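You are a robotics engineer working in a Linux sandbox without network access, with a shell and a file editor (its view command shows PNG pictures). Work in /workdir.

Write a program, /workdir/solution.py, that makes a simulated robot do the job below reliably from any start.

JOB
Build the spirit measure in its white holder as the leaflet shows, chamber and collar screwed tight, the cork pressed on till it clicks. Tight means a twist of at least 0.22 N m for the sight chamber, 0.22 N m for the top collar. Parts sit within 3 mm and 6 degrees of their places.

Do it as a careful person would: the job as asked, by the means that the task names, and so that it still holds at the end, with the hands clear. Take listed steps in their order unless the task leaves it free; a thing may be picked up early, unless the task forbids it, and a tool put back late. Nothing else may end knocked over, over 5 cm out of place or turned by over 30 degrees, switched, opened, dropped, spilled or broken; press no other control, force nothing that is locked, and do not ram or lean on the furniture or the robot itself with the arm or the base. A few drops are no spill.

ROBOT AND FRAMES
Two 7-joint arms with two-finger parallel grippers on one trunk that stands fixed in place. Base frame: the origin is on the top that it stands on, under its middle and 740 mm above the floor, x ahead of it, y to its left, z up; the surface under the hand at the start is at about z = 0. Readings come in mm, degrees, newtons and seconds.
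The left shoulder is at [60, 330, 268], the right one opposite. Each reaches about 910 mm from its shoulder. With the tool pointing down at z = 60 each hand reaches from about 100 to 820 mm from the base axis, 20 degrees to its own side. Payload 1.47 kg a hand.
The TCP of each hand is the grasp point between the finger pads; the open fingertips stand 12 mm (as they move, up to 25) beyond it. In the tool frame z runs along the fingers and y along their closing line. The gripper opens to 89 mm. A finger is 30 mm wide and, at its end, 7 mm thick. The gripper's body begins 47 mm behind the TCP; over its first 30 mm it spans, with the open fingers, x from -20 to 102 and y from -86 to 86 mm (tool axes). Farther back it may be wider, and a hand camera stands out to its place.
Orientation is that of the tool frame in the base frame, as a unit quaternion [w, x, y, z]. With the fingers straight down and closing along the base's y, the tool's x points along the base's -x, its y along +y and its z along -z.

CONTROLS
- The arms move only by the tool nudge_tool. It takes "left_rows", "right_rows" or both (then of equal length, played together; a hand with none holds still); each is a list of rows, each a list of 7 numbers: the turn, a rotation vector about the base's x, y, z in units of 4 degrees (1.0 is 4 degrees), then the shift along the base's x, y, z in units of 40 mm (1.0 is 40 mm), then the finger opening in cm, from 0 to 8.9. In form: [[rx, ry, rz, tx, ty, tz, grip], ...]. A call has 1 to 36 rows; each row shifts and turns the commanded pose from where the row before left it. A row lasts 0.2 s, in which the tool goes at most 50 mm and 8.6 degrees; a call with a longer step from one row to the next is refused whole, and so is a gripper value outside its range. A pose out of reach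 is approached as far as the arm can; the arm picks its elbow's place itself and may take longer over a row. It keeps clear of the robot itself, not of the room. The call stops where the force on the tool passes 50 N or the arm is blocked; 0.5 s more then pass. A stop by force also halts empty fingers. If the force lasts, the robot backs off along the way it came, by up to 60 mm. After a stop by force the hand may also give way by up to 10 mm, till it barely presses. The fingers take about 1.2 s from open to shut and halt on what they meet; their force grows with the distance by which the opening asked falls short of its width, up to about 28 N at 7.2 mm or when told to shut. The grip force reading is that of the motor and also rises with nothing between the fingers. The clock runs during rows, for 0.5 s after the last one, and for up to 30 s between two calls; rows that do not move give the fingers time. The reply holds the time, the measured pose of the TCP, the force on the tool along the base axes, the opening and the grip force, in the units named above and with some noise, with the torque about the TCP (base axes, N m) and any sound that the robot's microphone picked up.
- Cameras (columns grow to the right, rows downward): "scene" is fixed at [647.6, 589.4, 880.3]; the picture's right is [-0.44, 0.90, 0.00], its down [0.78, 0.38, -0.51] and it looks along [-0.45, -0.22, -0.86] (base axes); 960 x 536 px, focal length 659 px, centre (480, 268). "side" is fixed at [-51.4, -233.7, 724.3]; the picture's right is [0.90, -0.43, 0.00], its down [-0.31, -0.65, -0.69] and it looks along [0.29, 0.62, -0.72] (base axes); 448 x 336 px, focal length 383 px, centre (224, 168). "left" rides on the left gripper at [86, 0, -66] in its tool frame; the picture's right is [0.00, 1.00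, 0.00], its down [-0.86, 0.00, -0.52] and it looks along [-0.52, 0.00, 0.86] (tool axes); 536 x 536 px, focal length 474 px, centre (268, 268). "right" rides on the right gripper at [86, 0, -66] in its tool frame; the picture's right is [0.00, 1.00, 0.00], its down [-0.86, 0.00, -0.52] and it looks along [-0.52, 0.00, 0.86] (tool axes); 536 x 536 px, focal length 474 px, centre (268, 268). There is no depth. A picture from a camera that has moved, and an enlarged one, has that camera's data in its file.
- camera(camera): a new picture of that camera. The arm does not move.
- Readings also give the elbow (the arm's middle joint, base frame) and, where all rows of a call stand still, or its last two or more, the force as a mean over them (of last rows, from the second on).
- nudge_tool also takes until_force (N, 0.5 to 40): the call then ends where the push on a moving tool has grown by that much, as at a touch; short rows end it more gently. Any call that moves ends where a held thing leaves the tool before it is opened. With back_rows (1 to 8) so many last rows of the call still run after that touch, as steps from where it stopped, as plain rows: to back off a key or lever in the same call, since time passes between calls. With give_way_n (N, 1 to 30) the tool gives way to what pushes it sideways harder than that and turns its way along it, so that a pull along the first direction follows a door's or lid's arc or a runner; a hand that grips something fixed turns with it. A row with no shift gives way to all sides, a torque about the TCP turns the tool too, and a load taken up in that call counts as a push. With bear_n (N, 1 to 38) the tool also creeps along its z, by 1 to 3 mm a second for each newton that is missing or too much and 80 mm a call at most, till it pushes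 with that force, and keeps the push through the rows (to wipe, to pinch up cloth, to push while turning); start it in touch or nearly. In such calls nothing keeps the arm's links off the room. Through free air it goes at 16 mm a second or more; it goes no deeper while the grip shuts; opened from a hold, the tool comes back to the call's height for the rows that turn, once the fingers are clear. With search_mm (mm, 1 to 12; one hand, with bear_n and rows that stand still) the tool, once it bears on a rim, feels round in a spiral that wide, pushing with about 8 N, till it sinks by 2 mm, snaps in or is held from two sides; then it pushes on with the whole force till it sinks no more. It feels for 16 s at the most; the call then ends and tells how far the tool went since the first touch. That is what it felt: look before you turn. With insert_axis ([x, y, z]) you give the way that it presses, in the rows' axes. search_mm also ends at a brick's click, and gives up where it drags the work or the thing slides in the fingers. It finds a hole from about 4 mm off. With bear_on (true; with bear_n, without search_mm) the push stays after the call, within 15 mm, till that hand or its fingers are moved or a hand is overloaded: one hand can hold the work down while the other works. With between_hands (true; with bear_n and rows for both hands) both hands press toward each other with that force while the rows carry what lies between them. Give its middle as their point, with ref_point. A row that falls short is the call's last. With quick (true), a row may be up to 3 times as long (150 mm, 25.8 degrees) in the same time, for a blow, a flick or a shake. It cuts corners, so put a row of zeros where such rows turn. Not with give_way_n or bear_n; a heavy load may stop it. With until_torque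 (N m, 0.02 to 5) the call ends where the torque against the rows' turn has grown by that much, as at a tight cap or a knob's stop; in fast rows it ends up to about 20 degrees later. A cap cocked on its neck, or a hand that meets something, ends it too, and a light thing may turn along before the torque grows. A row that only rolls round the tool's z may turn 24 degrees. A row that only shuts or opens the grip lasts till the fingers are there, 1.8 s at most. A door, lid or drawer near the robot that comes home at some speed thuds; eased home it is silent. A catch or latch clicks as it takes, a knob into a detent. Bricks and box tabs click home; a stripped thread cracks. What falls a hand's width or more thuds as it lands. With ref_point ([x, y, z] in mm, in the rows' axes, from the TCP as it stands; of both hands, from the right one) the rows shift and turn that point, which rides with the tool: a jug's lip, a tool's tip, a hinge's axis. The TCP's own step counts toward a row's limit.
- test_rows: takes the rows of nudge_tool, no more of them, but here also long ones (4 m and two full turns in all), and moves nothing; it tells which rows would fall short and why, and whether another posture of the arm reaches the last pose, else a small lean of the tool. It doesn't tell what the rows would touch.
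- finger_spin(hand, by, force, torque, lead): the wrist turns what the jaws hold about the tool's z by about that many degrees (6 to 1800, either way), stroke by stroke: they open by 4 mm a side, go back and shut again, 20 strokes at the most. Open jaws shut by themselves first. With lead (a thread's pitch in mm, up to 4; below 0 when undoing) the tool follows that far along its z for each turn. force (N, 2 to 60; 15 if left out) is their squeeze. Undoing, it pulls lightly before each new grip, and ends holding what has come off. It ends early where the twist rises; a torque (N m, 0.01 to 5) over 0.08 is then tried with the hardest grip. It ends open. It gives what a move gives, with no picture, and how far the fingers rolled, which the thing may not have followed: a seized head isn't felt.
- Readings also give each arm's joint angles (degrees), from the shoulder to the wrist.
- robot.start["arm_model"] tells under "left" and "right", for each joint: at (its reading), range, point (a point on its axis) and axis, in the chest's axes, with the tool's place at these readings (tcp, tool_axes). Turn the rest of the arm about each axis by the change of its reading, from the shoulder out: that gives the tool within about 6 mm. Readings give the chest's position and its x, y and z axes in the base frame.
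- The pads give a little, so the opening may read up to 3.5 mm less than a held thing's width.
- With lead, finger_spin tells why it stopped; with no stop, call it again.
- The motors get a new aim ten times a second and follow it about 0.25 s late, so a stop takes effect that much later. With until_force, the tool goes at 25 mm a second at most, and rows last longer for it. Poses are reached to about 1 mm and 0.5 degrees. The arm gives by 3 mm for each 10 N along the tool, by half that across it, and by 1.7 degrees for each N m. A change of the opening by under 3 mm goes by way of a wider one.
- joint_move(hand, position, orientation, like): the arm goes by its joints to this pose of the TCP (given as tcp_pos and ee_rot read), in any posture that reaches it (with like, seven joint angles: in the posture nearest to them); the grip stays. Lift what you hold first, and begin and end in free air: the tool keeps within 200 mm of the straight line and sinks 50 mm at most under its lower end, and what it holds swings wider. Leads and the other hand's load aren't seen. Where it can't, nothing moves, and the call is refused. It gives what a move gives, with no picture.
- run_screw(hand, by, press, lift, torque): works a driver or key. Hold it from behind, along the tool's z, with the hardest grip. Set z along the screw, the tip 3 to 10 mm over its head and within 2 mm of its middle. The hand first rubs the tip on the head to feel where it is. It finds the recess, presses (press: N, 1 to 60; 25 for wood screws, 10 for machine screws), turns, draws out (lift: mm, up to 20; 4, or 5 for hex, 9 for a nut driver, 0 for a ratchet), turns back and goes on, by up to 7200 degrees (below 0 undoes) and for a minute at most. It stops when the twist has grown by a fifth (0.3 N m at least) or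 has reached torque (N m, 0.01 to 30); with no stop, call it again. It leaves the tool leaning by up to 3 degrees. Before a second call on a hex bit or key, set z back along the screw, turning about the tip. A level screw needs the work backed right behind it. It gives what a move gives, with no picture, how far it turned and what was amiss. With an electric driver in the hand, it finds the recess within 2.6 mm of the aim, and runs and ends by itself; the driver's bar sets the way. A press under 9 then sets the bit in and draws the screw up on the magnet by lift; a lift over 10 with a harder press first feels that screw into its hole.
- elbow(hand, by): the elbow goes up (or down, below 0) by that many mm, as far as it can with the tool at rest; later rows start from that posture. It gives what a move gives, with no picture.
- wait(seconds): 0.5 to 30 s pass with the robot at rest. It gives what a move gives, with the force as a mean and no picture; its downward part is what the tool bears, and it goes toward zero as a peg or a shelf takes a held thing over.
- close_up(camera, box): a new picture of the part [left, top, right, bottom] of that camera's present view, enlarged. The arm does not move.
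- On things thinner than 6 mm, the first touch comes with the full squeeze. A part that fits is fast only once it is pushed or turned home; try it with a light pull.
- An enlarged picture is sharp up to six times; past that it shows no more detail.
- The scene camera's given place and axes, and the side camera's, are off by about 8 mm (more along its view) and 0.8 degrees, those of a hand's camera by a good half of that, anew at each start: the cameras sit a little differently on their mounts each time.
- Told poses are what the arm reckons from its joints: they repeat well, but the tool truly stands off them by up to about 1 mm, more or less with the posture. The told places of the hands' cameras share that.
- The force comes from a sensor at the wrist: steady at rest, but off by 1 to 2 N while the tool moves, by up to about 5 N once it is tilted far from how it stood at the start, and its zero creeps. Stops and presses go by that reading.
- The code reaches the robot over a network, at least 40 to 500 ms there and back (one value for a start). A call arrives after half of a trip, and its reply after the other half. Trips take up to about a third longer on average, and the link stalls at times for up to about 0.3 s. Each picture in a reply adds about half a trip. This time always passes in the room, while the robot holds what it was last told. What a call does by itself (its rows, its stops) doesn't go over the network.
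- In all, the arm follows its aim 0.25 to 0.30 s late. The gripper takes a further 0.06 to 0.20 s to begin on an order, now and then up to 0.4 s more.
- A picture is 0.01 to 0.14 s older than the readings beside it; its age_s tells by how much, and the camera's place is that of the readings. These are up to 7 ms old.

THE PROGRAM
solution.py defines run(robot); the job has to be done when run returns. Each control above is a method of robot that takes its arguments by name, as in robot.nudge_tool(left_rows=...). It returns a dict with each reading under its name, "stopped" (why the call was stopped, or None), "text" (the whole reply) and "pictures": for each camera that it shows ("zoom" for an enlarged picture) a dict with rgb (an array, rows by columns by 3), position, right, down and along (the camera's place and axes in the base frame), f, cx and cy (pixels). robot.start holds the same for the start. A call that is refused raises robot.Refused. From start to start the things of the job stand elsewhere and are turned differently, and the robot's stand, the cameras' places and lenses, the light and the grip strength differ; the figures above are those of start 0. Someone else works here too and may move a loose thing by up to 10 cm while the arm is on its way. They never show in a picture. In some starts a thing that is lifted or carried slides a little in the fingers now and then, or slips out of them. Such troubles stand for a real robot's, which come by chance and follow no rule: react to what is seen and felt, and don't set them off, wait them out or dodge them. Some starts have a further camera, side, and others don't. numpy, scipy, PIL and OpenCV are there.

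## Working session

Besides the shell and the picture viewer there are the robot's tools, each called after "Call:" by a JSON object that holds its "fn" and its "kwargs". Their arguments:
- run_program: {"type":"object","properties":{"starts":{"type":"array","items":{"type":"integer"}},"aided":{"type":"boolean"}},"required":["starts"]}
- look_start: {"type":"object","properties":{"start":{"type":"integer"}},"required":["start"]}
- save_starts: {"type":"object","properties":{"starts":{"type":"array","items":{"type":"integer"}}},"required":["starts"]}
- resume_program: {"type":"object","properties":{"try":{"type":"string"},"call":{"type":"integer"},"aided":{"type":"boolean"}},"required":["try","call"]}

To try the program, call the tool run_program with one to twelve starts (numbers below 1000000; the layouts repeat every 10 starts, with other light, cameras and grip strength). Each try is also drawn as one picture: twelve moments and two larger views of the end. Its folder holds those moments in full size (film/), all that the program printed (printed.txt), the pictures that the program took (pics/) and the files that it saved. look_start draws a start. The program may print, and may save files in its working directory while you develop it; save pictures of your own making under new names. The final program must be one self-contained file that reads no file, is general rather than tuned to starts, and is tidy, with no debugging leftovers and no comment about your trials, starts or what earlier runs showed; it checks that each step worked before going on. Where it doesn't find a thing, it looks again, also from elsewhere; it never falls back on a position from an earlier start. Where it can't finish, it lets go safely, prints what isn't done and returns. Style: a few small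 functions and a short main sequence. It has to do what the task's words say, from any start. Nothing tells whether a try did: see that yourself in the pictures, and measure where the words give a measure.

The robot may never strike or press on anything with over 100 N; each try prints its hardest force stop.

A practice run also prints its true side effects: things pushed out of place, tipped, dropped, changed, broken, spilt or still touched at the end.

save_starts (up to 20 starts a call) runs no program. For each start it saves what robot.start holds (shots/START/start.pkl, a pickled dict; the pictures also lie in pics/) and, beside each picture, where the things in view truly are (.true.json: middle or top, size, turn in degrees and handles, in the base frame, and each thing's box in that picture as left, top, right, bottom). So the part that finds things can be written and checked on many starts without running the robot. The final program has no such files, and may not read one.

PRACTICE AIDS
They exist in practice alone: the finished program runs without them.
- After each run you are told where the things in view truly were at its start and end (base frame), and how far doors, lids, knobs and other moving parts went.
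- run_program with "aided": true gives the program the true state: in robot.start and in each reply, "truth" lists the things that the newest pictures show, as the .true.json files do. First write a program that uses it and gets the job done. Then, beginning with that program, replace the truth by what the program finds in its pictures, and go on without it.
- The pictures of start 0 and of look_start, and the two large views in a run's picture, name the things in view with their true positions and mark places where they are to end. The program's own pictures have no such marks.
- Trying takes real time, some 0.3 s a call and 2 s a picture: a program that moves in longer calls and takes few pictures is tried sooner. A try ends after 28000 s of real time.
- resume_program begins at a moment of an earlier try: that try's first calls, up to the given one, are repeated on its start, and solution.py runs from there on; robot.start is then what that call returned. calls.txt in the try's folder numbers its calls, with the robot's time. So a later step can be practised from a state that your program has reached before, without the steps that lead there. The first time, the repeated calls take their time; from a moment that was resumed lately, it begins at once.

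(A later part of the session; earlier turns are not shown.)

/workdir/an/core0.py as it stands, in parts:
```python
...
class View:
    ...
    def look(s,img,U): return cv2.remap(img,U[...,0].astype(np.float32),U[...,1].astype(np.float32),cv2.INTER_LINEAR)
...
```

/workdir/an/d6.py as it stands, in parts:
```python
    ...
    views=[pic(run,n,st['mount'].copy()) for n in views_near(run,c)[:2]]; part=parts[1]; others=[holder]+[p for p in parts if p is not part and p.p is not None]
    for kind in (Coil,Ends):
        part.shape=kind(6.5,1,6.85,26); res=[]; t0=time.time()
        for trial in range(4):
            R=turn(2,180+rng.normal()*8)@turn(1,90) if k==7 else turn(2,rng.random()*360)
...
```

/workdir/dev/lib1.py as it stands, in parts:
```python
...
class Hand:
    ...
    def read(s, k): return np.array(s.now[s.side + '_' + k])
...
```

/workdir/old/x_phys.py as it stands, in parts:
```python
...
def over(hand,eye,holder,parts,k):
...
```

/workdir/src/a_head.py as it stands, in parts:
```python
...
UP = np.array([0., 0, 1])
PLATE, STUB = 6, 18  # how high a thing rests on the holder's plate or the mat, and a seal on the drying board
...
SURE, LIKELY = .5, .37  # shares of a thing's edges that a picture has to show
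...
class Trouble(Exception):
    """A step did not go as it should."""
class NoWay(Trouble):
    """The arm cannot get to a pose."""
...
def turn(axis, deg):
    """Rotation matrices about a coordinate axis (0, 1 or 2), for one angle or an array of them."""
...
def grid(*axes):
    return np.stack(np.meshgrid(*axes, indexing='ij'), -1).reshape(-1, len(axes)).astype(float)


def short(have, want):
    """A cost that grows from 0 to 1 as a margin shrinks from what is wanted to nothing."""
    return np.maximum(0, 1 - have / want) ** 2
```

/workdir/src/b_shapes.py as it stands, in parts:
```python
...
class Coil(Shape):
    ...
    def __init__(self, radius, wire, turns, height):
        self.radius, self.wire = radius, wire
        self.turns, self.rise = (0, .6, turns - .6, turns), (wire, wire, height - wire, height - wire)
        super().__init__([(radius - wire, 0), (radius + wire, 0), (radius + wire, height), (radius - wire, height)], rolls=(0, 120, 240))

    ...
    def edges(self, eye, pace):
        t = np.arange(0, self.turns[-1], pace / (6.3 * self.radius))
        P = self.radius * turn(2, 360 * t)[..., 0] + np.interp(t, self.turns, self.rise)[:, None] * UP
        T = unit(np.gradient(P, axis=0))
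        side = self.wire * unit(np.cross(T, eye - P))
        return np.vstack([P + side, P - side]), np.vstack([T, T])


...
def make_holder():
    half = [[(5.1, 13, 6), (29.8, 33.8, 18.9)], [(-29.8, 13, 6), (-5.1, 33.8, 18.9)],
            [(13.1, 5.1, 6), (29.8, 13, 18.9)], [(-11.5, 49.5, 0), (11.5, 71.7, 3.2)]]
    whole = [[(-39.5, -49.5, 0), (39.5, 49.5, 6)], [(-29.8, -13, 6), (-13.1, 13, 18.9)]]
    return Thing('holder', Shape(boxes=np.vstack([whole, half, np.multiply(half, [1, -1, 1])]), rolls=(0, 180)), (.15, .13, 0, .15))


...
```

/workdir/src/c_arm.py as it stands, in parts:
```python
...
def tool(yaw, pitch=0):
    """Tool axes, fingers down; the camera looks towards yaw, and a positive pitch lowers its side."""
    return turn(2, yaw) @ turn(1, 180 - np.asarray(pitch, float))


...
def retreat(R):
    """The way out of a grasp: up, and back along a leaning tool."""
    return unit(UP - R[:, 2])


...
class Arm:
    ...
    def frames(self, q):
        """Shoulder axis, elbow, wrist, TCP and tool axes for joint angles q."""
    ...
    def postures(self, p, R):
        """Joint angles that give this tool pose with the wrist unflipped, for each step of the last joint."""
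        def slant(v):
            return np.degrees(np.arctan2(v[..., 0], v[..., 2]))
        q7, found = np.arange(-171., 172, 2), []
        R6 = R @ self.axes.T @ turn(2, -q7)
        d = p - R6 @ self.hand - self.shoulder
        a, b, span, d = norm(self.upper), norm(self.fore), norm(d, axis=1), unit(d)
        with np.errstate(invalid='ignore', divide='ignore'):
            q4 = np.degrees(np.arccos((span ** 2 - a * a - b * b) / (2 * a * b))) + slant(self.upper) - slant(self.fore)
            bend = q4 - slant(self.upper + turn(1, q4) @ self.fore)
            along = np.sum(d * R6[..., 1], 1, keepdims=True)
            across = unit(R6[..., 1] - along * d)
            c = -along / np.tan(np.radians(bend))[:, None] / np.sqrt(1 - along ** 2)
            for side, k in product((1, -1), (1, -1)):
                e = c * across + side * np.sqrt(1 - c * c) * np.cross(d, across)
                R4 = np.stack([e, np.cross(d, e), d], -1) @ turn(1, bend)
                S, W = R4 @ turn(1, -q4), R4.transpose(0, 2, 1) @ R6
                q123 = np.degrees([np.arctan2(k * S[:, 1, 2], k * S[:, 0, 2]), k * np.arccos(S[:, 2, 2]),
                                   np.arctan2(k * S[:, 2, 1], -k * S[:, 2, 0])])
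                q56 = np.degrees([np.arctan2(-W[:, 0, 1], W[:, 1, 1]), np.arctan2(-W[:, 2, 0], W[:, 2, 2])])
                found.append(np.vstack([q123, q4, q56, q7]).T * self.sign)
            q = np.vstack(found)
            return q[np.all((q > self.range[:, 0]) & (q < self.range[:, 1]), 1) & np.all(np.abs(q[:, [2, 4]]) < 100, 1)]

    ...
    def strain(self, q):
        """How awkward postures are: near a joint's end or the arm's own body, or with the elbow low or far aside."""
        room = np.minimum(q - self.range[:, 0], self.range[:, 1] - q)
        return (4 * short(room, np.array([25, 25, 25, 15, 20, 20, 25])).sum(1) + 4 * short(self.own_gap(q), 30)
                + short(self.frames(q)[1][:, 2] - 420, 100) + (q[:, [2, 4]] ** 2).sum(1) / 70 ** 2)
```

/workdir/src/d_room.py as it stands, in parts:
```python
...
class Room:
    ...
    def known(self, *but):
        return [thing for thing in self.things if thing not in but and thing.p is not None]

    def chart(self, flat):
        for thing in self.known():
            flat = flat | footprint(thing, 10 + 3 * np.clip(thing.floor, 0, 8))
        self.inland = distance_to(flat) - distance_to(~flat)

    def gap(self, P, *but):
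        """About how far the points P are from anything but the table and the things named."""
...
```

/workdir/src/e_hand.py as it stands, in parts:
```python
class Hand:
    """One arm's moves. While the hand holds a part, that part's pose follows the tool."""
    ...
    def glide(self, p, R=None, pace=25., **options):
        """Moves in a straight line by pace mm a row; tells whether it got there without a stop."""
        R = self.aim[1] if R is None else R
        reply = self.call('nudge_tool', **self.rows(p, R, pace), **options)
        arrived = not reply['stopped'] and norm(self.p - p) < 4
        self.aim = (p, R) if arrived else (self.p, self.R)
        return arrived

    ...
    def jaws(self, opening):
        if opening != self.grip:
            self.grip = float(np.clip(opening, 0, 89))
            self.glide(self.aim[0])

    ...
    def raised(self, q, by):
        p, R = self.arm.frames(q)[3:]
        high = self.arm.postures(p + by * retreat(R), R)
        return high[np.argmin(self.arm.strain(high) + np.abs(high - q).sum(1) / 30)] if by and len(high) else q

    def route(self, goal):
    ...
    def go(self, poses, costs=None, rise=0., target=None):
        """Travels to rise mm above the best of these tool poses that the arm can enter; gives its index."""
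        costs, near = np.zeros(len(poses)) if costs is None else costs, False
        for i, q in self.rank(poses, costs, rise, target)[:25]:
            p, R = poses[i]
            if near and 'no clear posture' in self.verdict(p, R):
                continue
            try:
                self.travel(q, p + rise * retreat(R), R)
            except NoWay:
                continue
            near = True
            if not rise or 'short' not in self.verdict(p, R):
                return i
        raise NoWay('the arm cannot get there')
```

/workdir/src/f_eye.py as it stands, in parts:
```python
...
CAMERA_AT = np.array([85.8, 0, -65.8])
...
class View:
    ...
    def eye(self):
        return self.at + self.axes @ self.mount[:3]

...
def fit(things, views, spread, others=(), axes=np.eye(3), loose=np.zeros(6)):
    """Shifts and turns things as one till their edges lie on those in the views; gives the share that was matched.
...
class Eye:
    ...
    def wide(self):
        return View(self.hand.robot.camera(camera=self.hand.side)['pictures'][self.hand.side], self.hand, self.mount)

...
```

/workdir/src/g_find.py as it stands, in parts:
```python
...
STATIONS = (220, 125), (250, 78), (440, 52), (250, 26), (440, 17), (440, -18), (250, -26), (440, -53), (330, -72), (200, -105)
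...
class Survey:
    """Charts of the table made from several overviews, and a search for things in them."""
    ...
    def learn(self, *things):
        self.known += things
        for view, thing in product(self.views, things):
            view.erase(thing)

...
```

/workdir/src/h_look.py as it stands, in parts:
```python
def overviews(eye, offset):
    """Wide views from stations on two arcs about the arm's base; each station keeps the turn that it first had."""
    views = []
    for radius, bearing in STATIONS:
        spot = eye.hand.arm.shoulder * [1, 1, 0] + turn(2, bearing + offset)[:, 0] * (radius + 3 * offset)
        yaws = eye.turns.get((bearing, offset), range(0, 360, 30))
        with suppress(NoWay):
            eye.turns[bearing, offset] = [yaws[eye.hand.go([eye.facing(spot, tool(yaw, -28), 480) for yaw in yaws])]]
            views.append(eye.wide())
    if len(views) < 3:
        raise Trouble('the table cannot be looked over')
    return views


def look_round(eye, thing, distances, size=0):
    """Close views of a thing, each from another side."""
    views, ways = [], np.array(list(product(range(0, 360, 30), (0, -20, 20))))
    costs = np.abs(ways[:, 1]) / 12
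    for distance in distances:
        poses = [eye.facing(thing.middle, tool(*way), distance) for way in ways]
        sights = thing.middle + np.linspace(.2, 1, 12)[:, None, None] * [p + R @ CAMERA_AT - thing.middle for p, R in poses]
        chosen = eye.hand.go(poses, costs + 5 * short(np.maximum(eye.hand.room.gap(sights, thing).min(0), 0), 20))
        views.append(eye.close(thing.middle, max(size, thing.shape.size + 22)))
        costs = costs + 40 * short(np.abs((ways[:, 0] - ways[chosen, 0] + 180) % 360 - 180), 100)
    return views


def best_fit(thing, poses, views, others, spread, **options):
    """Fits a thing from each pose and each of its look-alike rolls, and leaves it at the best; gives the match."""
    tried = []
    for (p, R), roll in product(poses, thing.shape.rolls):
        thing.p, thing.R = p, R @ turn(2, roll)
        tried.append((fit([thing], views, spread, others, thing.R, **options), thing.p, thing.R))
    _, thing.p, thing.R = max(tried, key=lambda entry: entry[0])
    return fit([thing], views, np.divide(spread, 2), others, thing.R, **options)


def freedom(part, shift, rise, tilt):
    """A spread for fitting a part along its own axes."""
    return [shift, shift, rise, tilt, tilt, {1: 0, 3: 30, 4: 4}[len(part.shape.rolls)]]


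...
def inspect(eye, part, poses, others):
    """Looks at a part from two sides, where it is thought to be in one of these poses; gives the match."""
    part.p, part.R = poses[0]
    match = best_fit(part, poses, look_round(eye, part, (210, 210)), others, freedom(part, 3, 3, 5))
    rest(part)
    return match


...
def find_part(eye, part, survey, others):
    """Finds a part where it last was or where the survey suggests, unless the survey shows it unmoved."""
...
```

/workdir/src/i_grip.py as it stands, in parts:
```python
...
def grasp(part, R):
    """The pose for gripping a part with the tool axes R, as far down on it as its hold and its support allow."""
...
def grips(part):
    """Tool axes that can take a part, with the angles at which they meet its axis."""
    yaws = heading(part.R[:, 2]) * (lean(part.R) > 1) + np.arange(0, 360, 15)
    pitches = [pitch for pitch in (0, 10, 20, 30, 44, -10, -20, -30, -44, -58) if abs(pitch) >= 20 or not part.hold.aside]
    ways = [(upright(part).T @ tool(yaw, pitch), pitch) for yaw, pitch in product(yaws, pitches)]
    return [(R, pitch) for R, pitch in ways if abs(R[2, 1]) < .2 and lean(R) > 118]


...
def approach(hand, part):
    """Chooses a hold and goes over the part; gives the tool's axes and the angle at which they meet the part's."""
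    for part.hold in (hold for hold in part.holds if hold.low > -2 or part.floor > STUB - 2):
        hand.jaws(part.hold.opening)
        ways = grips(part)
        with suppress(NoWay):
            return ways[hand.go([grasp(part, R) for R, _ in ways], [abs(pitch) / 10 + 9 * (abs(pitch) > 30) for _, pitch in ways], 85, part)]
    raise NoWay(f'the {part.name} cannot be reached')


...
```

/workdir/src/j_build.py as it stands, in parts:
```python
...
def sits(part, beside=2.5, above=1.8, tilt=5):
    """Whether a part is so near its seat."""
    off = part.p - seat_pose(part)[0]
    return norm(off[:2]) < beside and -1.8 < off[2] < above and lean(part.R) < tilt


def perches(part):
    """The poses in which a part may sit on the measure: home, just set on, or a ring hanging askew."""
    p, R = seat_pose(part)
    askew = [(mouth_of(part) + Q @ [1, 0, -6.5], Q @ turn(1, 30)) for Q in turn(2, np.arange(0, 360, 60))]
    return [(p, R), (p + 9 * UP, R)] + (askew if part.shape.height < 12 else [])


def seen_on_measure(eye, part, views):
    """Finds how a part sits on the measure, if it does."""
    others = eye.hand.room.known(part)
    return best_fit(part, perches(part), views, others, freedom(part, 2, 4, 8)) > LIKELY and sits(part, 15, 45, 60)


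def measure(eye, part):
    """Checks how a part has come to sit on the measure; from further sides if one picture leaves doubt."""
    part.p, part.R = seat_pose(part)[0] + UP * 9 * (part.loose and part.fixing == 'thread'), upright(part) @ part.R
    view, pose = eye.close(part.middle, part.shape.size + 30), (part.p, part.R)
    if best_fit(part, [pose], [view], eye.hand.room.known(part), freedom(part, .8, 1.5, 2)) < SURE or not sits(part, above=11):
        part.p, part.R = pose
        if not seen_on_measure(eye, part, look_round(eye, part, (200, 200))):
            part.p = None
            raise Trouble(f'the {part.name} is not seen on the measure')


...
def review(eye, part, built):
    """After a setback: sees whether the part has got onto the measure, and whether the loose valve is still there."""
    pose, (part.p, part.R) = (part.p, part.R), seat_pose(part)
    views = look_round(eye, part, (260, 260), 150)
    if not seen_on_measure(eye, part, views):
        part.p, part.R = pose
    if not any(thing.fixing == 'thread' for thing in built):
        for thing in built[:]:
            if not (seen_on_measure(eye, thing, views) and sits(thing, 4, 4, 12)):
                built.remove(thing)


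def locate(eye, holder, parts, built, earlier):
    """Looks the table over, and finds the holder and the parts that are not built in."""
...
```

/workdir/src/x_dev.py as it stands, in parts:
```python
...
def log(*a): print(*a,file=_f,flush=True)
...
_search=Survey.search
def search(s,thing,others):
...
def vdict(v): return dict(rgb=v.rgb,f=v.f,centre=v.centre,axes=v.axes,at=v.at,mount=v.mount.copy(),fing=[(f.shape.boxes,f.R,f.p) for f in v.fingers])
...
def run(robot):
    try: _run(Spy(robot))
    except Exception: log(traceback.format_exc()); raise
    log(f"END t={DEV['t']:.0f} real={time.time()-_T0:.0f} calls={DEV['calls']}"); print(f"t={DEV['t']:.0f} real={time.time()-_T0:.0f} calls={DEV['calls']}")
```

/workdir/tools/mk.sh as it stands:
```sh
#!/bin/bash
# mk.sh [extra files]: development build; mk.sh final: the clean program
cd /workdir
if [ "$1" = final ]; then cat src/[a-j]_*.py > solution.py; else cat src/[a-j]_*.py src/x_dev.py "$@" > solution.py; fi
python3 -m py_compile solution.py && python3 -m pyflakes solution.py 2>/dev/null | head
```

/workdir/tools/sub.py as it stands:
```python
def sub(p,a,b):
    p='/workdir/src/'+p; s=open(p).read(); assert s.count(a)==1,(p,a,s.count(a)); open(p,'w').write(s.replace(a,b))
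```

```bash
cd /workdir; cat > /tmp/p1.py <<'E'
exec(open('/workdir/tools/sub.py').read())
sub('b_shapes.py','''rolls=(0, 120, 240))''','''rolls=range(0, 360, 60))''')
sub('b_shapes.py','''        t = np.arange(0, self.turns[-1], pace / (6.3 * self.radius))
''','''        """The wire's contours, set closer on the end turns, which alone tell one turn from the next."""
        step, last = pace / (6.3 * self.radius), self.turns[-1] - 1
        t = np.r_[0:1:step / 2, 1:last:step * 1.5, last:last + 1:step / 2]
''')
sub('h_look.py','''    tried = []
    for (p, R), roll in product(poses, thing.shape.rolls):
        thing.p, thing.R = p, R @ turn(2, roll)
        tried.append((fit([thing], views, spread, others, thing.R, **options), thing.p, thing.R))
    _, thing.p, thing.R = max(tried, key=lambda entry: entry[0])
    return fit([thing], views, np.divide(spread, 2), others, thing.R, **options)
''','''    for share in (1, .5):
        tried = []
        for (p, R), roll in product(poses, thing.shape.rolls):
            thing.p, thing.R = p, R @ turn(2, roll)
            tried.append((fit([thing], views, np.multiply(spread, share), others, thing.R, **options), thing.p, thing.R))
        match, thing.p, thing.R = max(tried, key=lambda entry: entry[0])
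        poses = [(thing.p, thing.R)]
    return match
''')
sub('h_look.py','''{1: 0, 3: 30, 4: 4}[len(part.shape.rolls)]''','''30 if isinstance(part.shape, Coil) else 4 * (len(part.shape.boxes) > 0)''')
E
python3 /tmp/p1.py; sed -i 's/for kind in (Coil,Ends)/for kind in (Coil,)/; s/for trial in range(4)/for trial in range(6)/' an/d6.py; OMP_NUM_THREADS=1 python3 an/d6.py
```

```text
3 Coil 0.55 [ 0.5 -0.   0. ] 2/69 | 0.55 [ 0.5 -0.   0. ] 1/77 | 0.55 [ 0.5 -0.   0. ] 1/78 | 0.55 [ 0.5 -0.   0. ] 2/69 | 0.55 [ 0.5 -0.   0. ] 1/75 | 0.55 [ 0.5 -0.   0. ] 1/78 0.90s/fit
4 Coil 0.59 [1.1 0.7 0.3] 0/-128 | 0.59 [1.1 0.7 0.3] 0/-132 | 0.58 [1.1 0.7 0.4] 0/-124 | 0.59 [1.1 0.7 0.4] 0/-121 | 0.58 [1.1 0.7 0.3] 0/-138 | 0.59 [1.1 0.7 0.4] 0/-120 0.77s/fit
5 Coil 0.57 [ 0.3 -0.4 -0.2] 0/50 | 0.58 [ 0.3 -0.3 -0. ] 0/64 | 0.58 [ 0.4 -0.3  0. ] 0/70 | 0.57 [ 0.3 -0.3 -0.1] 0/52 | 0.58 [ 0.3 -0.4 -0. ] 0/66 | 0.57 [ 0.3 -0.4 -0. ] 0/64 0.90s/fit
6 Coil 0.64 [-0.9  0.4  0.4] 0/8 | 0.64 [-0.9  0.4  0.4] 0/10 | 0.63 [-0.9  0.4  0.3] 0/-1 | 0.64 [-0.9  0.4  0.4] 0/8 | 0.64 [-0.9  0.4  0.3] 0/-4 | 0.64 [-0.9  0.4  0.5] 0/14 1.06s/fit
7 Coil 0.60 [ 1.  -0.3  0.6] 90/180 | 0.60 [ 1.  -0.3  0.6] 90/180 | 0.60 [ 1.  -0.3  0.6] 90/180 | 0.60 [ 1.  -0.3  0.6] 90/180 | 0.60 [ 1.  -0.3  0.6] 90/180 | 0.60 [ 1.  -0.3  0.6] 90/180 1.10s/fit
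8 Coil 0.57 [-0.3 -0.3 -0.1] 0/114 | 0.57 [-0.3 -0.3 -0.1] 0/113 | 0.57 [-0.3 -0.3 -0.1] 0/114 | 0.57 [-0.3 -0.3 -0.2] 0/110 | 0.57 [-0.3 -0.3 -0.2] 0/109 | 0.57 [-0.3 -0.3 -0.2] 0/113 0.87s/fit
9 Coil 0.62 [-0.5  0.4  0.1] 0/-65 | 0.62 [-0.5  0.4  0.2] 0/-53 | 0.61 [-0.5  0.4  0.1] 0/-63 | 0.62 [-0.5  0.4  0.1] 0/-62 | 0.63 [-0.5  0.4  0.2] 0/-54 | 0.64 [-0.5  0.3  0.1] 0/-58 0.80s/fit
```

```bash
cd /workdir; cat > /tmp/p1.py <<'E'
exec(open('/workdir/tools/sub.py').read())
# postures
sub('c_arm.py','''        """Joint angles that give this tool pose with the wrist unflipped, for each step of the last joint."""''','''        """Joint angles that give this tool pose with the elbow up and the wrist unflipped, for each step of the last joint."""''')
sub('c_arm.py','''            return q[np.all((q > self.range[:, 0]) & (q < self.range[:, 1]), 1) & np.all(np.abs(q[:, [2, 4]]) < 100, 1)]''','''            return q[np.all((q > self.range[:, 0]) & (q < self.range[:, 1]), 1) & np.all(np.abs(q[:, [1, 2, 4]]) < [72, 60, 85], 1)]''')
sub('c_arm.py','''

CELLS = ''' if False else '''                + short(self.frames(q)[1][:, 2] - 420, 100) + (q[:, [2, 4]] ** 2).sum(1) / 70 ** 2)
''','''                + short(self.frames(q)[1][:, 2] - 420, 100) + (q[:, [2, 4]] ** 2).sum(1) / 70 ** 2)

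    def effort(self, p, R):
        """The strain of the easiest posture for a tool pose."""
        return self.strain(self.postures(p, R)).min(initial=30)


# ---------------------------------------------------------------- the room
''')
sub('e_hand.py','''        high = self.arm.postures(p + by * retreat(R), R)
        return high''','''        high = self.arm.postures(p + by * retreat(R), R)
        high = high[np.abs(high - q).max(1) < 60]
        return high''')
sub('e_hand.py','''        self.held, self.grip, self.heard = None, 89., \'\'''','''        self.held, self.grip, self.heard, self.whim = None, 89., '', 0''')
sub('e_hand.py','''        """Travels to rise mm above the best of these tool poses that the arm can enter; gives its index."""
        costs, near = np.zeros(len(poses)) if costs is None else costs, False
''','''        """Travels to rise mm above the best of these tool poses that the arm can enter; gives its index.

        The hand's whim varies the choice, so that a step that has failed is not repeated just as it was.
        """
        costs, near = costs + np.random.default_rng(self.whim).random(len(poses)) * min(self.whim, 3), False
''')
sub('e_hand.py','''def go(self, poses, costs=None, rise=0., target=None):''','''def go(self, poses, costs=0, rise=0., target=None):''')
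# eye
sub('f_eye.py','''self.hand, self.mount, self.turns = hand, np.zeros(6), {}''','''self.hand, self.mount, self.seen = hand, np.zeros(6), {}''')
sub('f_eye.py','''    def facing(self, P, R, distance):''','''    def blocked(self, thing, poses):
        """A cost for each tool pose that grows as the camera's line to a thing comes near something else."""
        lines = thing.middle + np.linspace(.25, 1, 16)[:, None, None] * [p + R @ CAMERA_AT - thing.middle for p, R in poses]
        return 6 * short(np.maximum(self.hand.room.gap(lines, thing).min(0), 0), 15)

    def facing(self, P, R, distance):''')
sub('h_look.py','''    """Wide views from stations on two arcs about the arm's base; each station keeps the turn that it first had."""
    views = []
    for radius, bearing in STATIONS:
        spot = eye.hand.arm.shoulder * [1, 1, 0] + turn(2, bearing + offset)[:, 0] * (radius + 3 * offset)
        yaws = eye.turns.get((bearing, offset), range(0, 360, 30))
        with suppress(NoWay):
            eye.turns[bearing, offset] = [yaws[eye.hand.go([eye.facing(spot, tool(yaw, -28), 480) for yaw in yaws])]]
            views.append(eye.wide())
    if len(views) < 3:
        raise Trouble('the table cannot be looked over')
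    return views
''','''    """Wide views from stations on two arcs about the arm's base, each with what was last seen from there."""
    pairs = []
    for radius, bearing in STATIONS:
        spot = eye.hand.arm.shoulder * [1, 1, 0] + turn(2, bearing + offset)[:, 0] * (radius + 3 * offset)
        poses, earlier = eye.seen.get((bearing, offset)) or ([eye.facing(spot, tool(yaw, -28), 480) for yaw in range(0, 360, 30)], None)
        with suppress(NoWay):
            pose, view = poses[eye.hand.go(poses)], eye.wide()
            eye.seen[bearing, offset] = [pose], view.shades
            pairs.append((view, view.shades if earlier is None else earlier))
    if len(pairs) < 3:
        raise Trouble('the table cannot be looked over')
    return pairs
''')
sub('h_look.py','''    """Close views of a thing, each from another side."""
    views, ways = [], np.array(list(product(range(0, 360, 30), (0, -20, 20))))
    costs = np.abs(ways[:, 1]) / 12
    for distance in distances:
        poses = [eye.facing(thing.middle, tool(*way), distance) for way in ways]
        sights = thing.middle + np.linspace(.2, 1, 12)[:, None, None] * [p + R @ CAMERA_AT - thing.middle for p, R in poses]
        chosen = eye.hand.go(poses, costs + 5 * short(np.maximum(eye.hand.room.gap(sights, thing).min(0), 0), 20))
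''','''    """Close views of a thing, each from another side, and from farther off where there is no room."""
    views, ways = [], grid(range(0, 360, 30), (0, -20, 20), (0, 70, 160))
    costs = np.abs(ways[:, 1]) / 12 + ways[:, 2] / 14
    for distance in distances:
        poses = [eye.facing(thing.middle, tool(yaw, pitch), distance + farther) for yaw, pitch, farther in ways]
        chosen = eye.hand.go(poses, costs + eye.blocked(thing, poses))
''')
sub('h_look.py','''survey.search(holder, [])''','''survey.search(holder)''')
sub('h_look.py','''def find_part(eye, part, survey, others):''','''def find_part(eye, part, survey):''')
sub('h_look.py','''survey.search(part, others)[:6]], [(LIKELY, None, part.R)]''','''survey.search(part)[:6]], [(FAIR, None, part.R)]''')
sub('h_look.py','''inspect(eye, part, poses, others), part.p''','''inspect(eye, part, poses, survey.known), part.p''')
sub('h_look.py','''> SURE - .05:''','''> SURE - .03:''')
sub('a_head.py','''SURE, LIKELY = .5, .37 ''','''SURE, FAIR, LIKELY = .5, .43, .37 ''')
# grip
sub('i_grip.py','''def approach(hand, part):
    """Chooses a hold and goes over the part; gives the tool's axes and the angle at which they meet the part's."""
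    for part.hold in (hold for hold in part.holds if hold.low > -2 or part.floor > STUB - 2):
        hand.jaws(part.hold.opening)
        ways = grips(part)
        with suppress(NoWay):
            return ways[hand.go([grasp(part, R) for R, _ in ways], [abs(pitch) / 10 + 9 * (abs(pitch) > 30) for _, pitch in ways], 85, part)]
    raise NoWay(f'the {part.name} cannot be reached')
''','''def over(part, p, R):
    """The pose on the way into a grasp from which the camera takes a last look."""
    return p + retreat(R) / retreat(R)[2] * (part.top + 28 - p[2]), R


def approach(eye, part):
    """Chooses a hold and goes over the part; gives the tool's axes and the angle at which they meet the part's."""
    hand = eye.hand
    for part.hold in (hold for hold in part.holds if hold.low > -2 or part.floor > STUB - 2):
        hand.jaws(part.hold.opening)
        ways = grips(part)
        poses = [grasp(part, R) for R, _ in ways]
        costs = np.array([abs(pitch) / 10 + 9 * (abs(pitch) > 30) for _, pitch in ways]) + eye.blocked(part, [over(part, *pose) for pose in poses])
        if not part.base.base:
            Q = part.base.R @ part.R.T
            costs += [hand.arm.effort(part.base.p + Q @ (p - part.p) + 20 * UP, Q @ R) for p, R in poses]
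        with suppress(NoWay):
            return ways[hand.go(poses, costs, 85, part)]
    raise NoWay(f'the {part.name} cannot be reached')
''')
sub('i_grip.py','''    R, pitch = approach(hand, part)
    p, _ = grasp(part, R)
    way_in = retreat(R) / retreat(R)[2] * (part.top + 28 - p[2])
    hand.glide(p + way_in, R, 5, until_force=5)
''','''    R, pitch = approach(eye, part)
    hand.glide(*over(part, *grasp(part, R)), 5, until_force=5)
''')
sub('i_grip.py','''    hand.glide(p + way_in - 4 * retreat(R), R)
''','''    hand.glide(over(part, p, R)[0] - 4 * retreat(R), R)
''')
sub('f_eye.py','''[p + R @ CAMERA_AT - thing.middle for p, R in poses]
''','''np.reshape([p + R @ CAMERA_AT - thing.middle for p, R in poses], (-1, 3))
''')
# build
sub('j_build.py','''freedom(part, 2, 4, 8)) > LIKELY and''','''freedom(part, 2, 4, 8)) > FAIR and''')
sub('j_build.py','''    """After a setback: sees whether the part has got onto the measure, and whether the loose valve is still there."""''','''    """After a setback: sees whether the part has got onto the measure, and whether the loose parts on top are still there."""''')
sub('j_build.py','''    if not any(thing.fixing == 'thread' for thing in built):
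        for thing in built[:]:
            if not (seen_on_measure(eye, thing, views) and sits(thing, 4, 4, 12)):
                built.remove(thing)
''','''    for thing in built[::-1]:
        covered = any(other.base is thing or other.fixing == 'thread' and other.seat >= thing.seat - 6 for other in built)
        if not covered and not (seen_on_measure(eye, thing, views) and sits(thing, 4, 5, 12)):
            built.remove(thing)
''')
sub('j_build.py','''def locate(eye, holder, parts, built, earlier):''','''def locate(eye, holder, parts, built):''')
sub('j_build.py','''    survey = Survey(overviews(eye, 12 * (len(earlier) % 3 == 2)), eye.hand.arm.shoulder, sum(earlier, []))
    earlier.append(survey.views)
''','''    survey = Survey(overviews(eye, 12 * (eye.hand.whim % 3 == 2)), eye.hand.arm.shoulder)
''')
sub('j_build.py','''    others = [holder, *built]
    for part in sorted(parts, key=lambda part: -abs(part.tint[1]) - part.shape.size / 1000):
        if part not in built and (part.p is None or part.floor < 40):
            find_part(eye, part, survey, others)
        others += [part] * (part.p is not None and part not in built)
    room.bare = survey.bare
    room.chart(survey.bare | survey.mat)
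''','''    survey.learn(holder, *built)
    for part in sorted(set(parts) - set(built), key=lambda part: (-abs(part.tint[1]) - part.shape.size / 1000, part.seat)):
        if part.p is None or part.floor < 40:
            find_part(eye, part, survey)
        if part.p is not None:
            survey.learn(part)
    room.bare = survey.bare
    room.chart(survey.bare | survey.mat)
''')
sub('j_build.py','''    holder, built, surveys = make_holder(), [], []
''','''    holder, built = make_holder(), []
''')
sub('j_build.py','''    for _ in range(9):
        try:
            Hand(robot, 'right', room).go([(np.array([330., -520, 400]), tool(yaw)) for yaw in (90, 120, 150, 180)]) if not surveys else 0
            locate(eye, holder, parts, built, surveys)
''','''    with suppress(Trouble):
        Hand(robot, 'right', room).go([(np.array([330., -520, 400]), tool(yaw)) for yaw in (90, 120, 150, 180)])
    for eye.hand.whim in range(10):
        try:
            locate(eye, holder, parts, built)
''')
# dev
sub('x_dev.py','''def search(s,thing,others):
    r=_search(s,thing,others)''','''def search(s,thing):
    r=_search(s,thing)''')
sub('x_dev.py',''',turns=e.turns,''',''',whim=e.hand.whim,''')
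sub('x_dev.py','''views=[vdict(v) for v in views],truth''','''views=[vdict(v) for v,_ in views],truth''')
sub('x_dev.py','''    log(f"END t={DEV['t']:.0f} real={time.time()-_T0:.0f} calls={DEV['calls']}"); print(''','''    import resource; log(f"END t={DEV['t']:.0f} real={time.time()-_T0:.0f} calls={DEV['calls']} mem={resource.getrusage(0).ru_maxrss//1000}"); print(''')
E
python3 /tmp/p1.py && tools/mk.sh; sed -n 85,100p src/c_arm.py; head -5 src/d_room.py
```

```text
        return (np.minimum(column, bulge) - [84, 80, 80, 90, 120, 120, 125, 140]).min(1)

    def strain(self, q):
        """How awkward postures are: near a joint's end or the arm's own body, or with the elbow low or far aside."""
        room = np.minimum(q - self.range[:, 0], self.range[:, 1] - q)
        return (4 * short(room, np.array([25, 25, 25, 15, 20, 20, 25])).sum(1) + 4 * short(self.own_gap(q), 30)
                + short(self.frames(q)[1][:, 2] - 420, 100) + (q[:, [2, 4]] ** 2).sum(1) / 70 ** 2)

    def effort(self, p, R):
        """The strain of the easiest posture for a tool pose."""
        return self.strain(self.postures(p, R)).min(initial=30)


# ---------------------------------------------------------------- the room

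CELLS = grid(np.arange(-200, 760, 2), np.arange(-400, 1000, 2), [0]).reshape(480, 700, 3)


def cell(P):
    """Where the places P lie in a chart of the table."""
```

```bash
cd /workdir; cat > /tmp/p1.py <<'E'
exec(open('/workdir/tools/sub.py').read())
sub('j_build.py','''    """Finds how a part sits on the measure, if it does."""
    others = eye.hand.room.known(part)
    return best_fit(part, perches(part), views, others, freedom(part, 2, 4, 8)) > FAIR and sits(part, 15, 45, 60)
''','''    """Finds how a part sits on the measure; if it is not there, its place is unknown."""
    if best_fit(part, perches(part), views, eye.hand.room.known(part), freedom(part, 2, 4, 8)) < FAIR or not sits(part, 15, 45, 60):
        part.p = None
    return part.p is not None
''')
sub('j_build.py','''            part.p = None
            raise Trouble(f'the {part.name} is not seen on the measure')''','''            raise Trouble(f'the {part.name} is not seen on the measure')''')
sub('j_build.py','''    if not seen_on_measure(eye, part, views):
        part.p, part.R = pose
''','''    if not seen_on_measure(eye, part, views) and pose[0] is not None and pose[0][2] < 40:
        part.p, part.R = pose
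''')
E
python3 /tmp/p1.py && tools/mk.sh
```

```text
(no output)
```

Call:
{"fn": "run_program", "kwargs": {"starts": [103,106,107,100,101,102], "aided": true}}

```text
start 103: the program ran to its end; ended at 909 s after 423 calls; force stops 0; side effects: none; picture: runs/031_start103/film.png
truly, at the start (base frame, mm): valve body middle [371.0, 240.0, 30.0], turned -103.0 degrees; valve spring middle [232.0, 281.0, 13.0], turned 61.0 degrees; plunger middle [366.0, 477.0, 25.0], turned 156.0 degrees; chamber seal middle [222.0, 433.0, 21.0], turned 1.0 degrees; chamber seal middle [224.0, 353.0, 21.0], turned 1.0 degrees; size ring middle [159.0, 109.0, 6.0], turned -174.0 degrees; sight chamber middle [176.0, -11.0, 34.0], turned -133.0 degrees; top collar middle [37.0, 179.0, 27.0], turned -21.0 degrees; bottle cork middle [223.0, 229.0, 13.0], turned -46.0 degrees; measure leaflet middle [578.0, 154.0, 133.0], turned -96.0 degrees; divider middle [380.0, 545.0, 34.0], turned 180.0 degrees; divider rest middle [380.0, 545.0, 10.0], turned 180.0 degrees; straw cup middle [513.0, 550.0, 35.0], turned 0.0 degrees; drying board middle [263.0, 393.0, 16.0], turned -89.0 degrees; shaker mat middle [255.0, -165.0, 3.0], turned -90.0 degrees; linen organiser middle [152.0, 710.0, 18.0], turned -180.0 degrees
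truly, at the end (base frame, mm): valve body middle [312.0, 200.0, 36.0], turned -89.0 degrees; valve spring middle [305.0, 200.0, 65.0], turned 47.0 degrees; plunger middle [304.0, 200.0, 83.0], turned 69.0 degrees; chamber seal middle [305.0, 199.0, 105.0], turned -88.0 degrees; chamber seal middle [305.0, 200.0, 49.0], turned 30.0 degrees; size ring middle [305.0, 199.0, 134.0], turned -144.0 degrees; sight chamber middle [305.0, 200.0, 86.0], turned -110.0 degrees; top collar middle [305.0, 200.0, 135.0], turned -2.0 degrees; bottle cork middle [305.0, 200.0, 153.0], turned -15.0 degrees; measure leaflet middle [578.0, 154.0, 133.0], turned -96.0 degrees; grip block middle [335.0, -580.0, 61.0], turned -90.0 degrees; drying board middle [263.0, 393.0, 16.0], turned -89.0 degrees; neck seal middle [335.0, -502.0, 9.0], turned 0.0 degrees; small shaker middle [250.0, -353.0, 68.0], turned -90.0 degrees; mixing ball middle [335.0, -658.0, 26.0], turned 0.0 degrees; shaker tray middle [285.0, -580.0, 7.0], turned -90.0 degrees
Setback: the plunger was not found
t=908 real=1121 calls=423

start 106: the program ran to its end; ended at 668 s after 318 calls; force stops 0; side effects: none; picture: runs/031_start106/film.png
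truly, at the start (base frame, mm): valve body middle [247.0, 273.0, 30.0], turned -141.0 degrees; valve spring middle [328.0, 352.0, 19.0], turned -17.0 degrees; plunger middle [252.0, 406.0, 25.0], turned -168.0 degrees; chamber seal middle [144.0, 579.0, 21.0], turned 24.0 degrees; chamber seal middle [176.0, 506.0, 21.0], turned 24.0 degrees; size ring middle [176.0, 383.0, 6.0], turned 47.0 degrees; sight chamber middle [395.0, 276.0, 34.0], turned 160.0 degrees; top collar middle [405.0, 395.0, 27.0], turned 37.0 degrees; bottle cork middle [352.0, 169.0, 13.0], turned -128.0 degrees; shaker mat middle [255.0, 35.0, 3.0], turned -90.0 degrees; small shaker middle [250.0, -153.0, 68.0], turned -90.0 degrees; shaker leaflet middle [559.0, -180.0, 133.0], turned -90.0 degrees; linen organiser middle [152.0, 910.0, 18.0], turned -180.0 degrees; drying board middle [197.0, 558.0, 16.0], turned -66.0 degrees; divider middle [380.0, 745.0, 34.0], turned 180.0 degrees
truly, at the end (base frame, mm): valve body middle [311.0, 400.0, 36.0], turned -89.0 degrees; valve spring middle [305.0, 401.0, 65.0], turned -2.0 degrees; plunger middle [305.0, 402.0, 83.0], turned -169.0 degrees; chamber seal middle [305.0, 400.0, 49.0], turned -36.0 degrees; chamber seal middle [306.0, 400.0, 105.0], turned -8.0 degrees; size ring middle [305.0, 401.0, 134.0], turned 32.0 degrees; sight chamber middle [305.0, 400.0, 86.0], turned 179.0 degrees; top collar middle [305.0, 400.0, 135.0], turned 25.0 degrees; bottle cork middle [305.0, 400.0, 153.0], turned -85.0 degrees; measure leaflet middle [578.0, 396.0, 133.0], turned -92.0 degrees; drying board middle [197.0, 559.0, 16.0], turned -67.0 degrees; grip block middle [335.0, -380.0, 61.0], turned -90.0 degrees; mixing ball middle [335.0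, -458.0, 26.0], turned 0.0 degrees; shaker tray middle [285.0, -380.0, 7.0], turned -90.0 degrees; divider middle [380.0, 745.0, 34.0], turned 180.0 degrees; neck seal middle [335.0, -302.0, 9.0], turned 0.0 degrees
t=668 real=956 calls=318

start 107: the program ran to its end; ended at 843 s after 452 calls; force stops 0; side effects: none; picture: runs/031_start107/film.png
truly, at the start (base frame, mm): valve body middle [233.0, 292.0, 30.0], turned 52.0 degrees; valve spring middle [240.0, 416.0, 7.0], turned -90.0 degrees; plunger middle [141.0, 580.0, 25.0], turned -48.0 degrees; chamber seal middle [256.0, 618.0, 21.0], turned -4.0 degrees; chamber seal middle [251.0, 538.0, 21.0], turned -4.0 degrees; size ring middle [381.0, 249.0, 6.0], turned -134.0 degrees; sight chamber middle [430.0, 426.0, 34.0], turned -102.0 degrees; top collar middle [415.0, 336.0, 27.0], turned 47.0 degrees; bottle cork middle [180.0, 213.0, 13.0], turned 12.0 degrees; linen organiser middle [152.0, 910.0, 18.0], turned -180.0 degrees; shaker mat middle [255.0, 35.0, 3.0], turned -90.0 degrees; small shaker middle [250.0, -153.0, 68.0], turned -90.0 degrees; shaker leaflet middle [559.0, -180.0, 133.0], turned -90.0 degrees; drying board middle [293.0, 576.0, 16.0], turned -94.0 degrees; divider middle [380.0, 745.0, 34.0], turned 180.0 degrees; divider rest middle [380.0, 745.0, 10.0], turned 180.0 degrees
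truly, at the end (base frame, mm): valve body middle [312.0, 399.0, 36.0], turned -89.0 degrees; valve spring middle [240.0, 416.0, 7.0], turned -90.0 degrees; plunger middle [141.0, 580.0, 25.0], turned -48.0 degrees; chamber seal middle [256.0, 618.0, 21.0], turned -4.0 degrees; chamber seal middle [251.0, 538.0, 21.0], turned -4.0 degrees; size ring middle [381.0, 249.0, 6.0], turned -134.0 degrees; sight chamber middle [430.0, 426.0, 34.0], turned -102.0 degrees; top collar middle [415.0, 336.0, 27.0], turned 47.0 degrees; bottle cork middle [180.0, 213.0, 13.0], turned 12.0 degrees; drying board middle [293.0, 576.0, 16.0], turned -94.0 degrees; measure leaflet middle [599.0, 396.0, 133.0], turned -89.0 degrees; grip block middle [335.0, -380.0, 61.0], turned -90.0 degrees; mixing ball middle [335.0, -458.0, 26.0], turned 0.0 degrees; divider middle [380.0, 745.0, 34.0], turned 180.0 degrees; divider rest middle [380.0, 745.0, 10.0], turned 180.0 degrees; shaker tray middle [285.0, -380.0, 7.0], turned -90.0 degrees
Setback: the spring cannot be reached
Setback: the spring cannot be reached
Setback: the spring cannot be reached
Setback: the spring cannot be reached
Setback: the spring cannot be reached
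Setback: the spring cannot be reached
Setback: the spring cannot be reached
Setback: the spring cannot be reached
Setback: the spring cannot be reached
Setback: the spring cannot be reached
Not done: spring, plunger, lower seal, sight chamber, upper seal, top collar, size ring, cork
t=843 real=1105 calls=452

start 100: the program ran to its end; ended at 799 s after 412 calls; force stops 0; side effects: none; picture: runs/031_start100/film.png
truly, at the start (base frame, mm): valve body middle [121.0, 202.0, 30.0], turned -70.0 degrees; valve spring middle [196.0, 595.0, 13.0], turned -118.0 degrees; plunger middle [147.0, 558.0, 25.0], turned 119.0 degrees; chamber seal middle [318.0, 580.0, 21.0], turned -3.0 degrees; chamber seal middle [314.0, 500.0, 21.0], turned -3.0 degrees; size ring middle [389.0, 370.0, 6.0], turned -146.0 degrees; sight chamber middle [221.0, 296.0, 34.0], turned -58.0 degrees; top collar middle [97.0, 79.0, 27.0], turned 56.0 degrees; bottle cork middle [216.0, 356.0, 13.0], turned -73.0 degrees; linen organiser middle [152.0, 860.0, 18.0], turned -180.0 degrees; shaker leaflet middle [559.0, -230.0, 133.0], turned -90.0 degrees; shaker mat middle [255.0, -15.0, 3.0], turned -90.0 degrees; small shaker middle [250.0, -203.0, 68.0], turned -90.0 degrees; divider middle [380.0, 695.0, 34.0], turned 180.0 degrees; measure leaflet middle [611.0, 313.0, 133.0], turned -89.0 degrees; divider rest middle [380.0, 695.0, 10.0], turned 180.0 degrees
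truly, at the end (base frame, mm): valve body middle [311.0, 351.0, 36.0], turned -90.0 degrees; plunger middle [305.0, 351.0, 83.0], turned 3.0 degrees; chamber seal middle [305.0, 350.0, 49.0], turned 180.0 degrees; chamber seal middle [305.0, 351.0, 105.0], turned -44.0 degrees; size ring middle [305.0, 351.0, 134.0], turned 168.0 degrees; sight chamber middle [305.0, 351.0, 86.0], turned -36.0 degrees; top collar middle [305.0, 351.0, 135.0], turned 79.0 degrees; bottle cork middle [305.0, 351.0, 153.0], turned -164.0 degrees; measure leaflet middle [611.0, 313.0, 133.0], turned -89.0 degrees; drying board middle [356.0, 537.0, 16.0], turned -93.0 degrees; grip block middle [335.0, -430.0, 61.0], turned -90.0 degrees; mixing ball middle [335.0, -508.0, 26.0], turned 0.0 degrees; shaker tray middle [285.0, -430.0, 7.0], turned -90.0 degrees; neck seal middle [335.0, -352.0, 9.0], turned 0.0 degrees; divider middle [380.0, 695.0, 34.0], turned 180.0 degrees
Setback: the valve body is no longer where it was
t=799 real=1119 calls=412

start 101: the program ran to its end; ended at 622 s after 315 calls; force stops 0; side effects: none; picture: runs/031_start101/film.png
truly, at the start (base frame, mm): valve body middle [99.0, 578.0, 30.0], turned -36.0 degrees; valve spring middle [357.0, 609.0, 13.0], turned -84.0 degrees; plunger middle [362.0, 548.0, 25.0], turned 141.0 degrees; chamber seal middle [214.0, 677.0, 21.0], turned 0.0 degrees; chamber seal middle [214.0, 597.0, 21.0], turned 0.0 degrees; size ring middle [192.0, 466.0, 6.0], turned 9.0 degrees; sight chamber middle [308.0, 305.0, 34.0], turned -45.0 degrees; top collar middle [228.0, 280.0, 27.0], turned 27.0 degrees; bottle cork middle [336.0, 214.0, 13.0], turned -36.0 degrees; shaker leaflet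 middle [559.0, -130.0, 133.0], turned -90.0 degrees; small shaker middle [250.0, -103.0, 68.0], turned -90.0 degrees; drying board middle [254.0, 637.0, 16.0], turned -90.0 degrees; shaker mat middle [255.0, 85.0, 3.0], turned -90.0 degrees; linen organiser middle [152.0, 960.0, 18.0], turned -180.0 degrees; neck seal middle [335.0, -252.0, 9.0], turned 0.0 degrees; divider middle [380.0, 795.0, 34.0], turned 180.0 degrees
truly, at the end (base frame, mm): valve body middle [312.0, 451.0, 36.0], turned -89.0 degrees; chamber seal middle [305.0, 451.0, 105.0], turned -58.0 degrees; chamber seal middle [305.0, 451.0, 49.0], turned -25.0 degrees; size ring middle [306.0, 451.0, 134.0], turned -6.0 degrees; sight chamber middle [305.0, 451.0, 86.0], turned -21.0 degrees; top collar middle [305.0, 451.0, 135.0], turned 64.0 degrees; bottle cork middle [305.0, 451.0, 153.0], turned 8.0 degrees; measure leaflet middle [522.0, 441.0, 133.0], turned -94.0 degrees; drying board middle [254.0, 637.0, 16.0], turned -90.0 degrees; grip block middle [335.0, -330.0, 61.0], turned -90.0 degrees; mixing ball middle [335.0, -408.0, 26.0], turned 0.0 degrees; divider middle [380.0, 795.0, 34.0], turned 180.0 degrees; shaker tray middle [285.0, -330.0, 7.0], turned -90.0 degrees
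t=622 real=967 calls=315

start 102: the program ran to its end; ended at 820 s after 431 calls; force stops 0; side effects: none; picture: runs/031_start102/film.png
truly, at the start (base frame, mm): valve body middle [369.0, 421.0, 30.0], turned 53.0 degrees; valve spring middle [417.0, 565.0, 13.0], turned 12.0 degrees; plunger middle [209.0, 464.0, 25.0], turned 100.0 degrees; chamber seal middle [235.0, 632.0, 21.0], turned -1.0 degrees; chamber seal middle [234.0, 552.0, 21.0], turned -1.0 degrees; size ring middle [151.0, 455.0, 6.0], turned 135.0 degrees; sight chamber middle [395.0, 173.0, 34.0], turned 94.0 degrees; top collar middle [252.0, 317.0, 27.0], turned 144.0 degrees; bottle cork middle [232.0, 257.0, 13.0], turned -166.0 degrees; measure leaflet middle [572.0, 340.0, 133.0], turned -87.0 degrees; shaker mat middle [255.0, 35.0, 3.0], turned -90.0 degrees; linen organiser middle [152.0, 910.0, 18.0], turned -180.0 degrees; shaker leaflet middle [559.0, -180.0, 133.0], turned -90.0 degrees; drying board middle [274.0, 591.0, 16.0], turned -91.0 degrees; small shaker middle [250.0, -153.0, 68.0], turned -90.0 degrees; divider middle [380.0, 745.0, 34.0], turned 180.0 degrees
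truly, at the end (base frame, mm): valve body middle [312.0, 400.0, 36.0], turned -89.0 degrees; valve spring middle [306.0, 401.0, 65.0], turned -2.0 degrees; plunger middle [306.0, 401.0, 83.0], turned 72.0 degrees; chamber seal middle [305.0, 400.0, 49.0], turned -44.0 degrees; chamber seal middle [305.0, 401.0, 105.0], turned -78.0 degrees; size ring middle [306.0, 400.0, 134.0], turned 60.0 degrees; sight chamber middle [305.0, 400.0, 86.0], turned 111.0 degrees; top collar middle [305.0, 400.0, 135.0], turned -179.0 degrees; bottle cork middle [305.0, 400.0, 153.0], turned -121.0 degrees; measure leaflet middle [572.0, 340.0, 133.0], turned -87.0 degrees; drying board middle [274.0, 591.0, 16.0], turned -91.0 degrees; grip block middle [335.0, -380.0, 61.0], turned -90.0 degrees; mixing ball middle [335.0, -458.0, 26.0], turned 0.0 degrees; divider middle [380.0, 745.0, 34.0], turned 180.0 degrees; shaker tray middle [285.0, -380.0, 7.0], turned -90.0 degrees; divider rest middle [380.0, 745.0, 10.0], turned 180.0 degrees
Setback: the lower seal is not seen in the fingers
Setback: the top collar is no longer where it was
t=820 real=1116 calls=431
```

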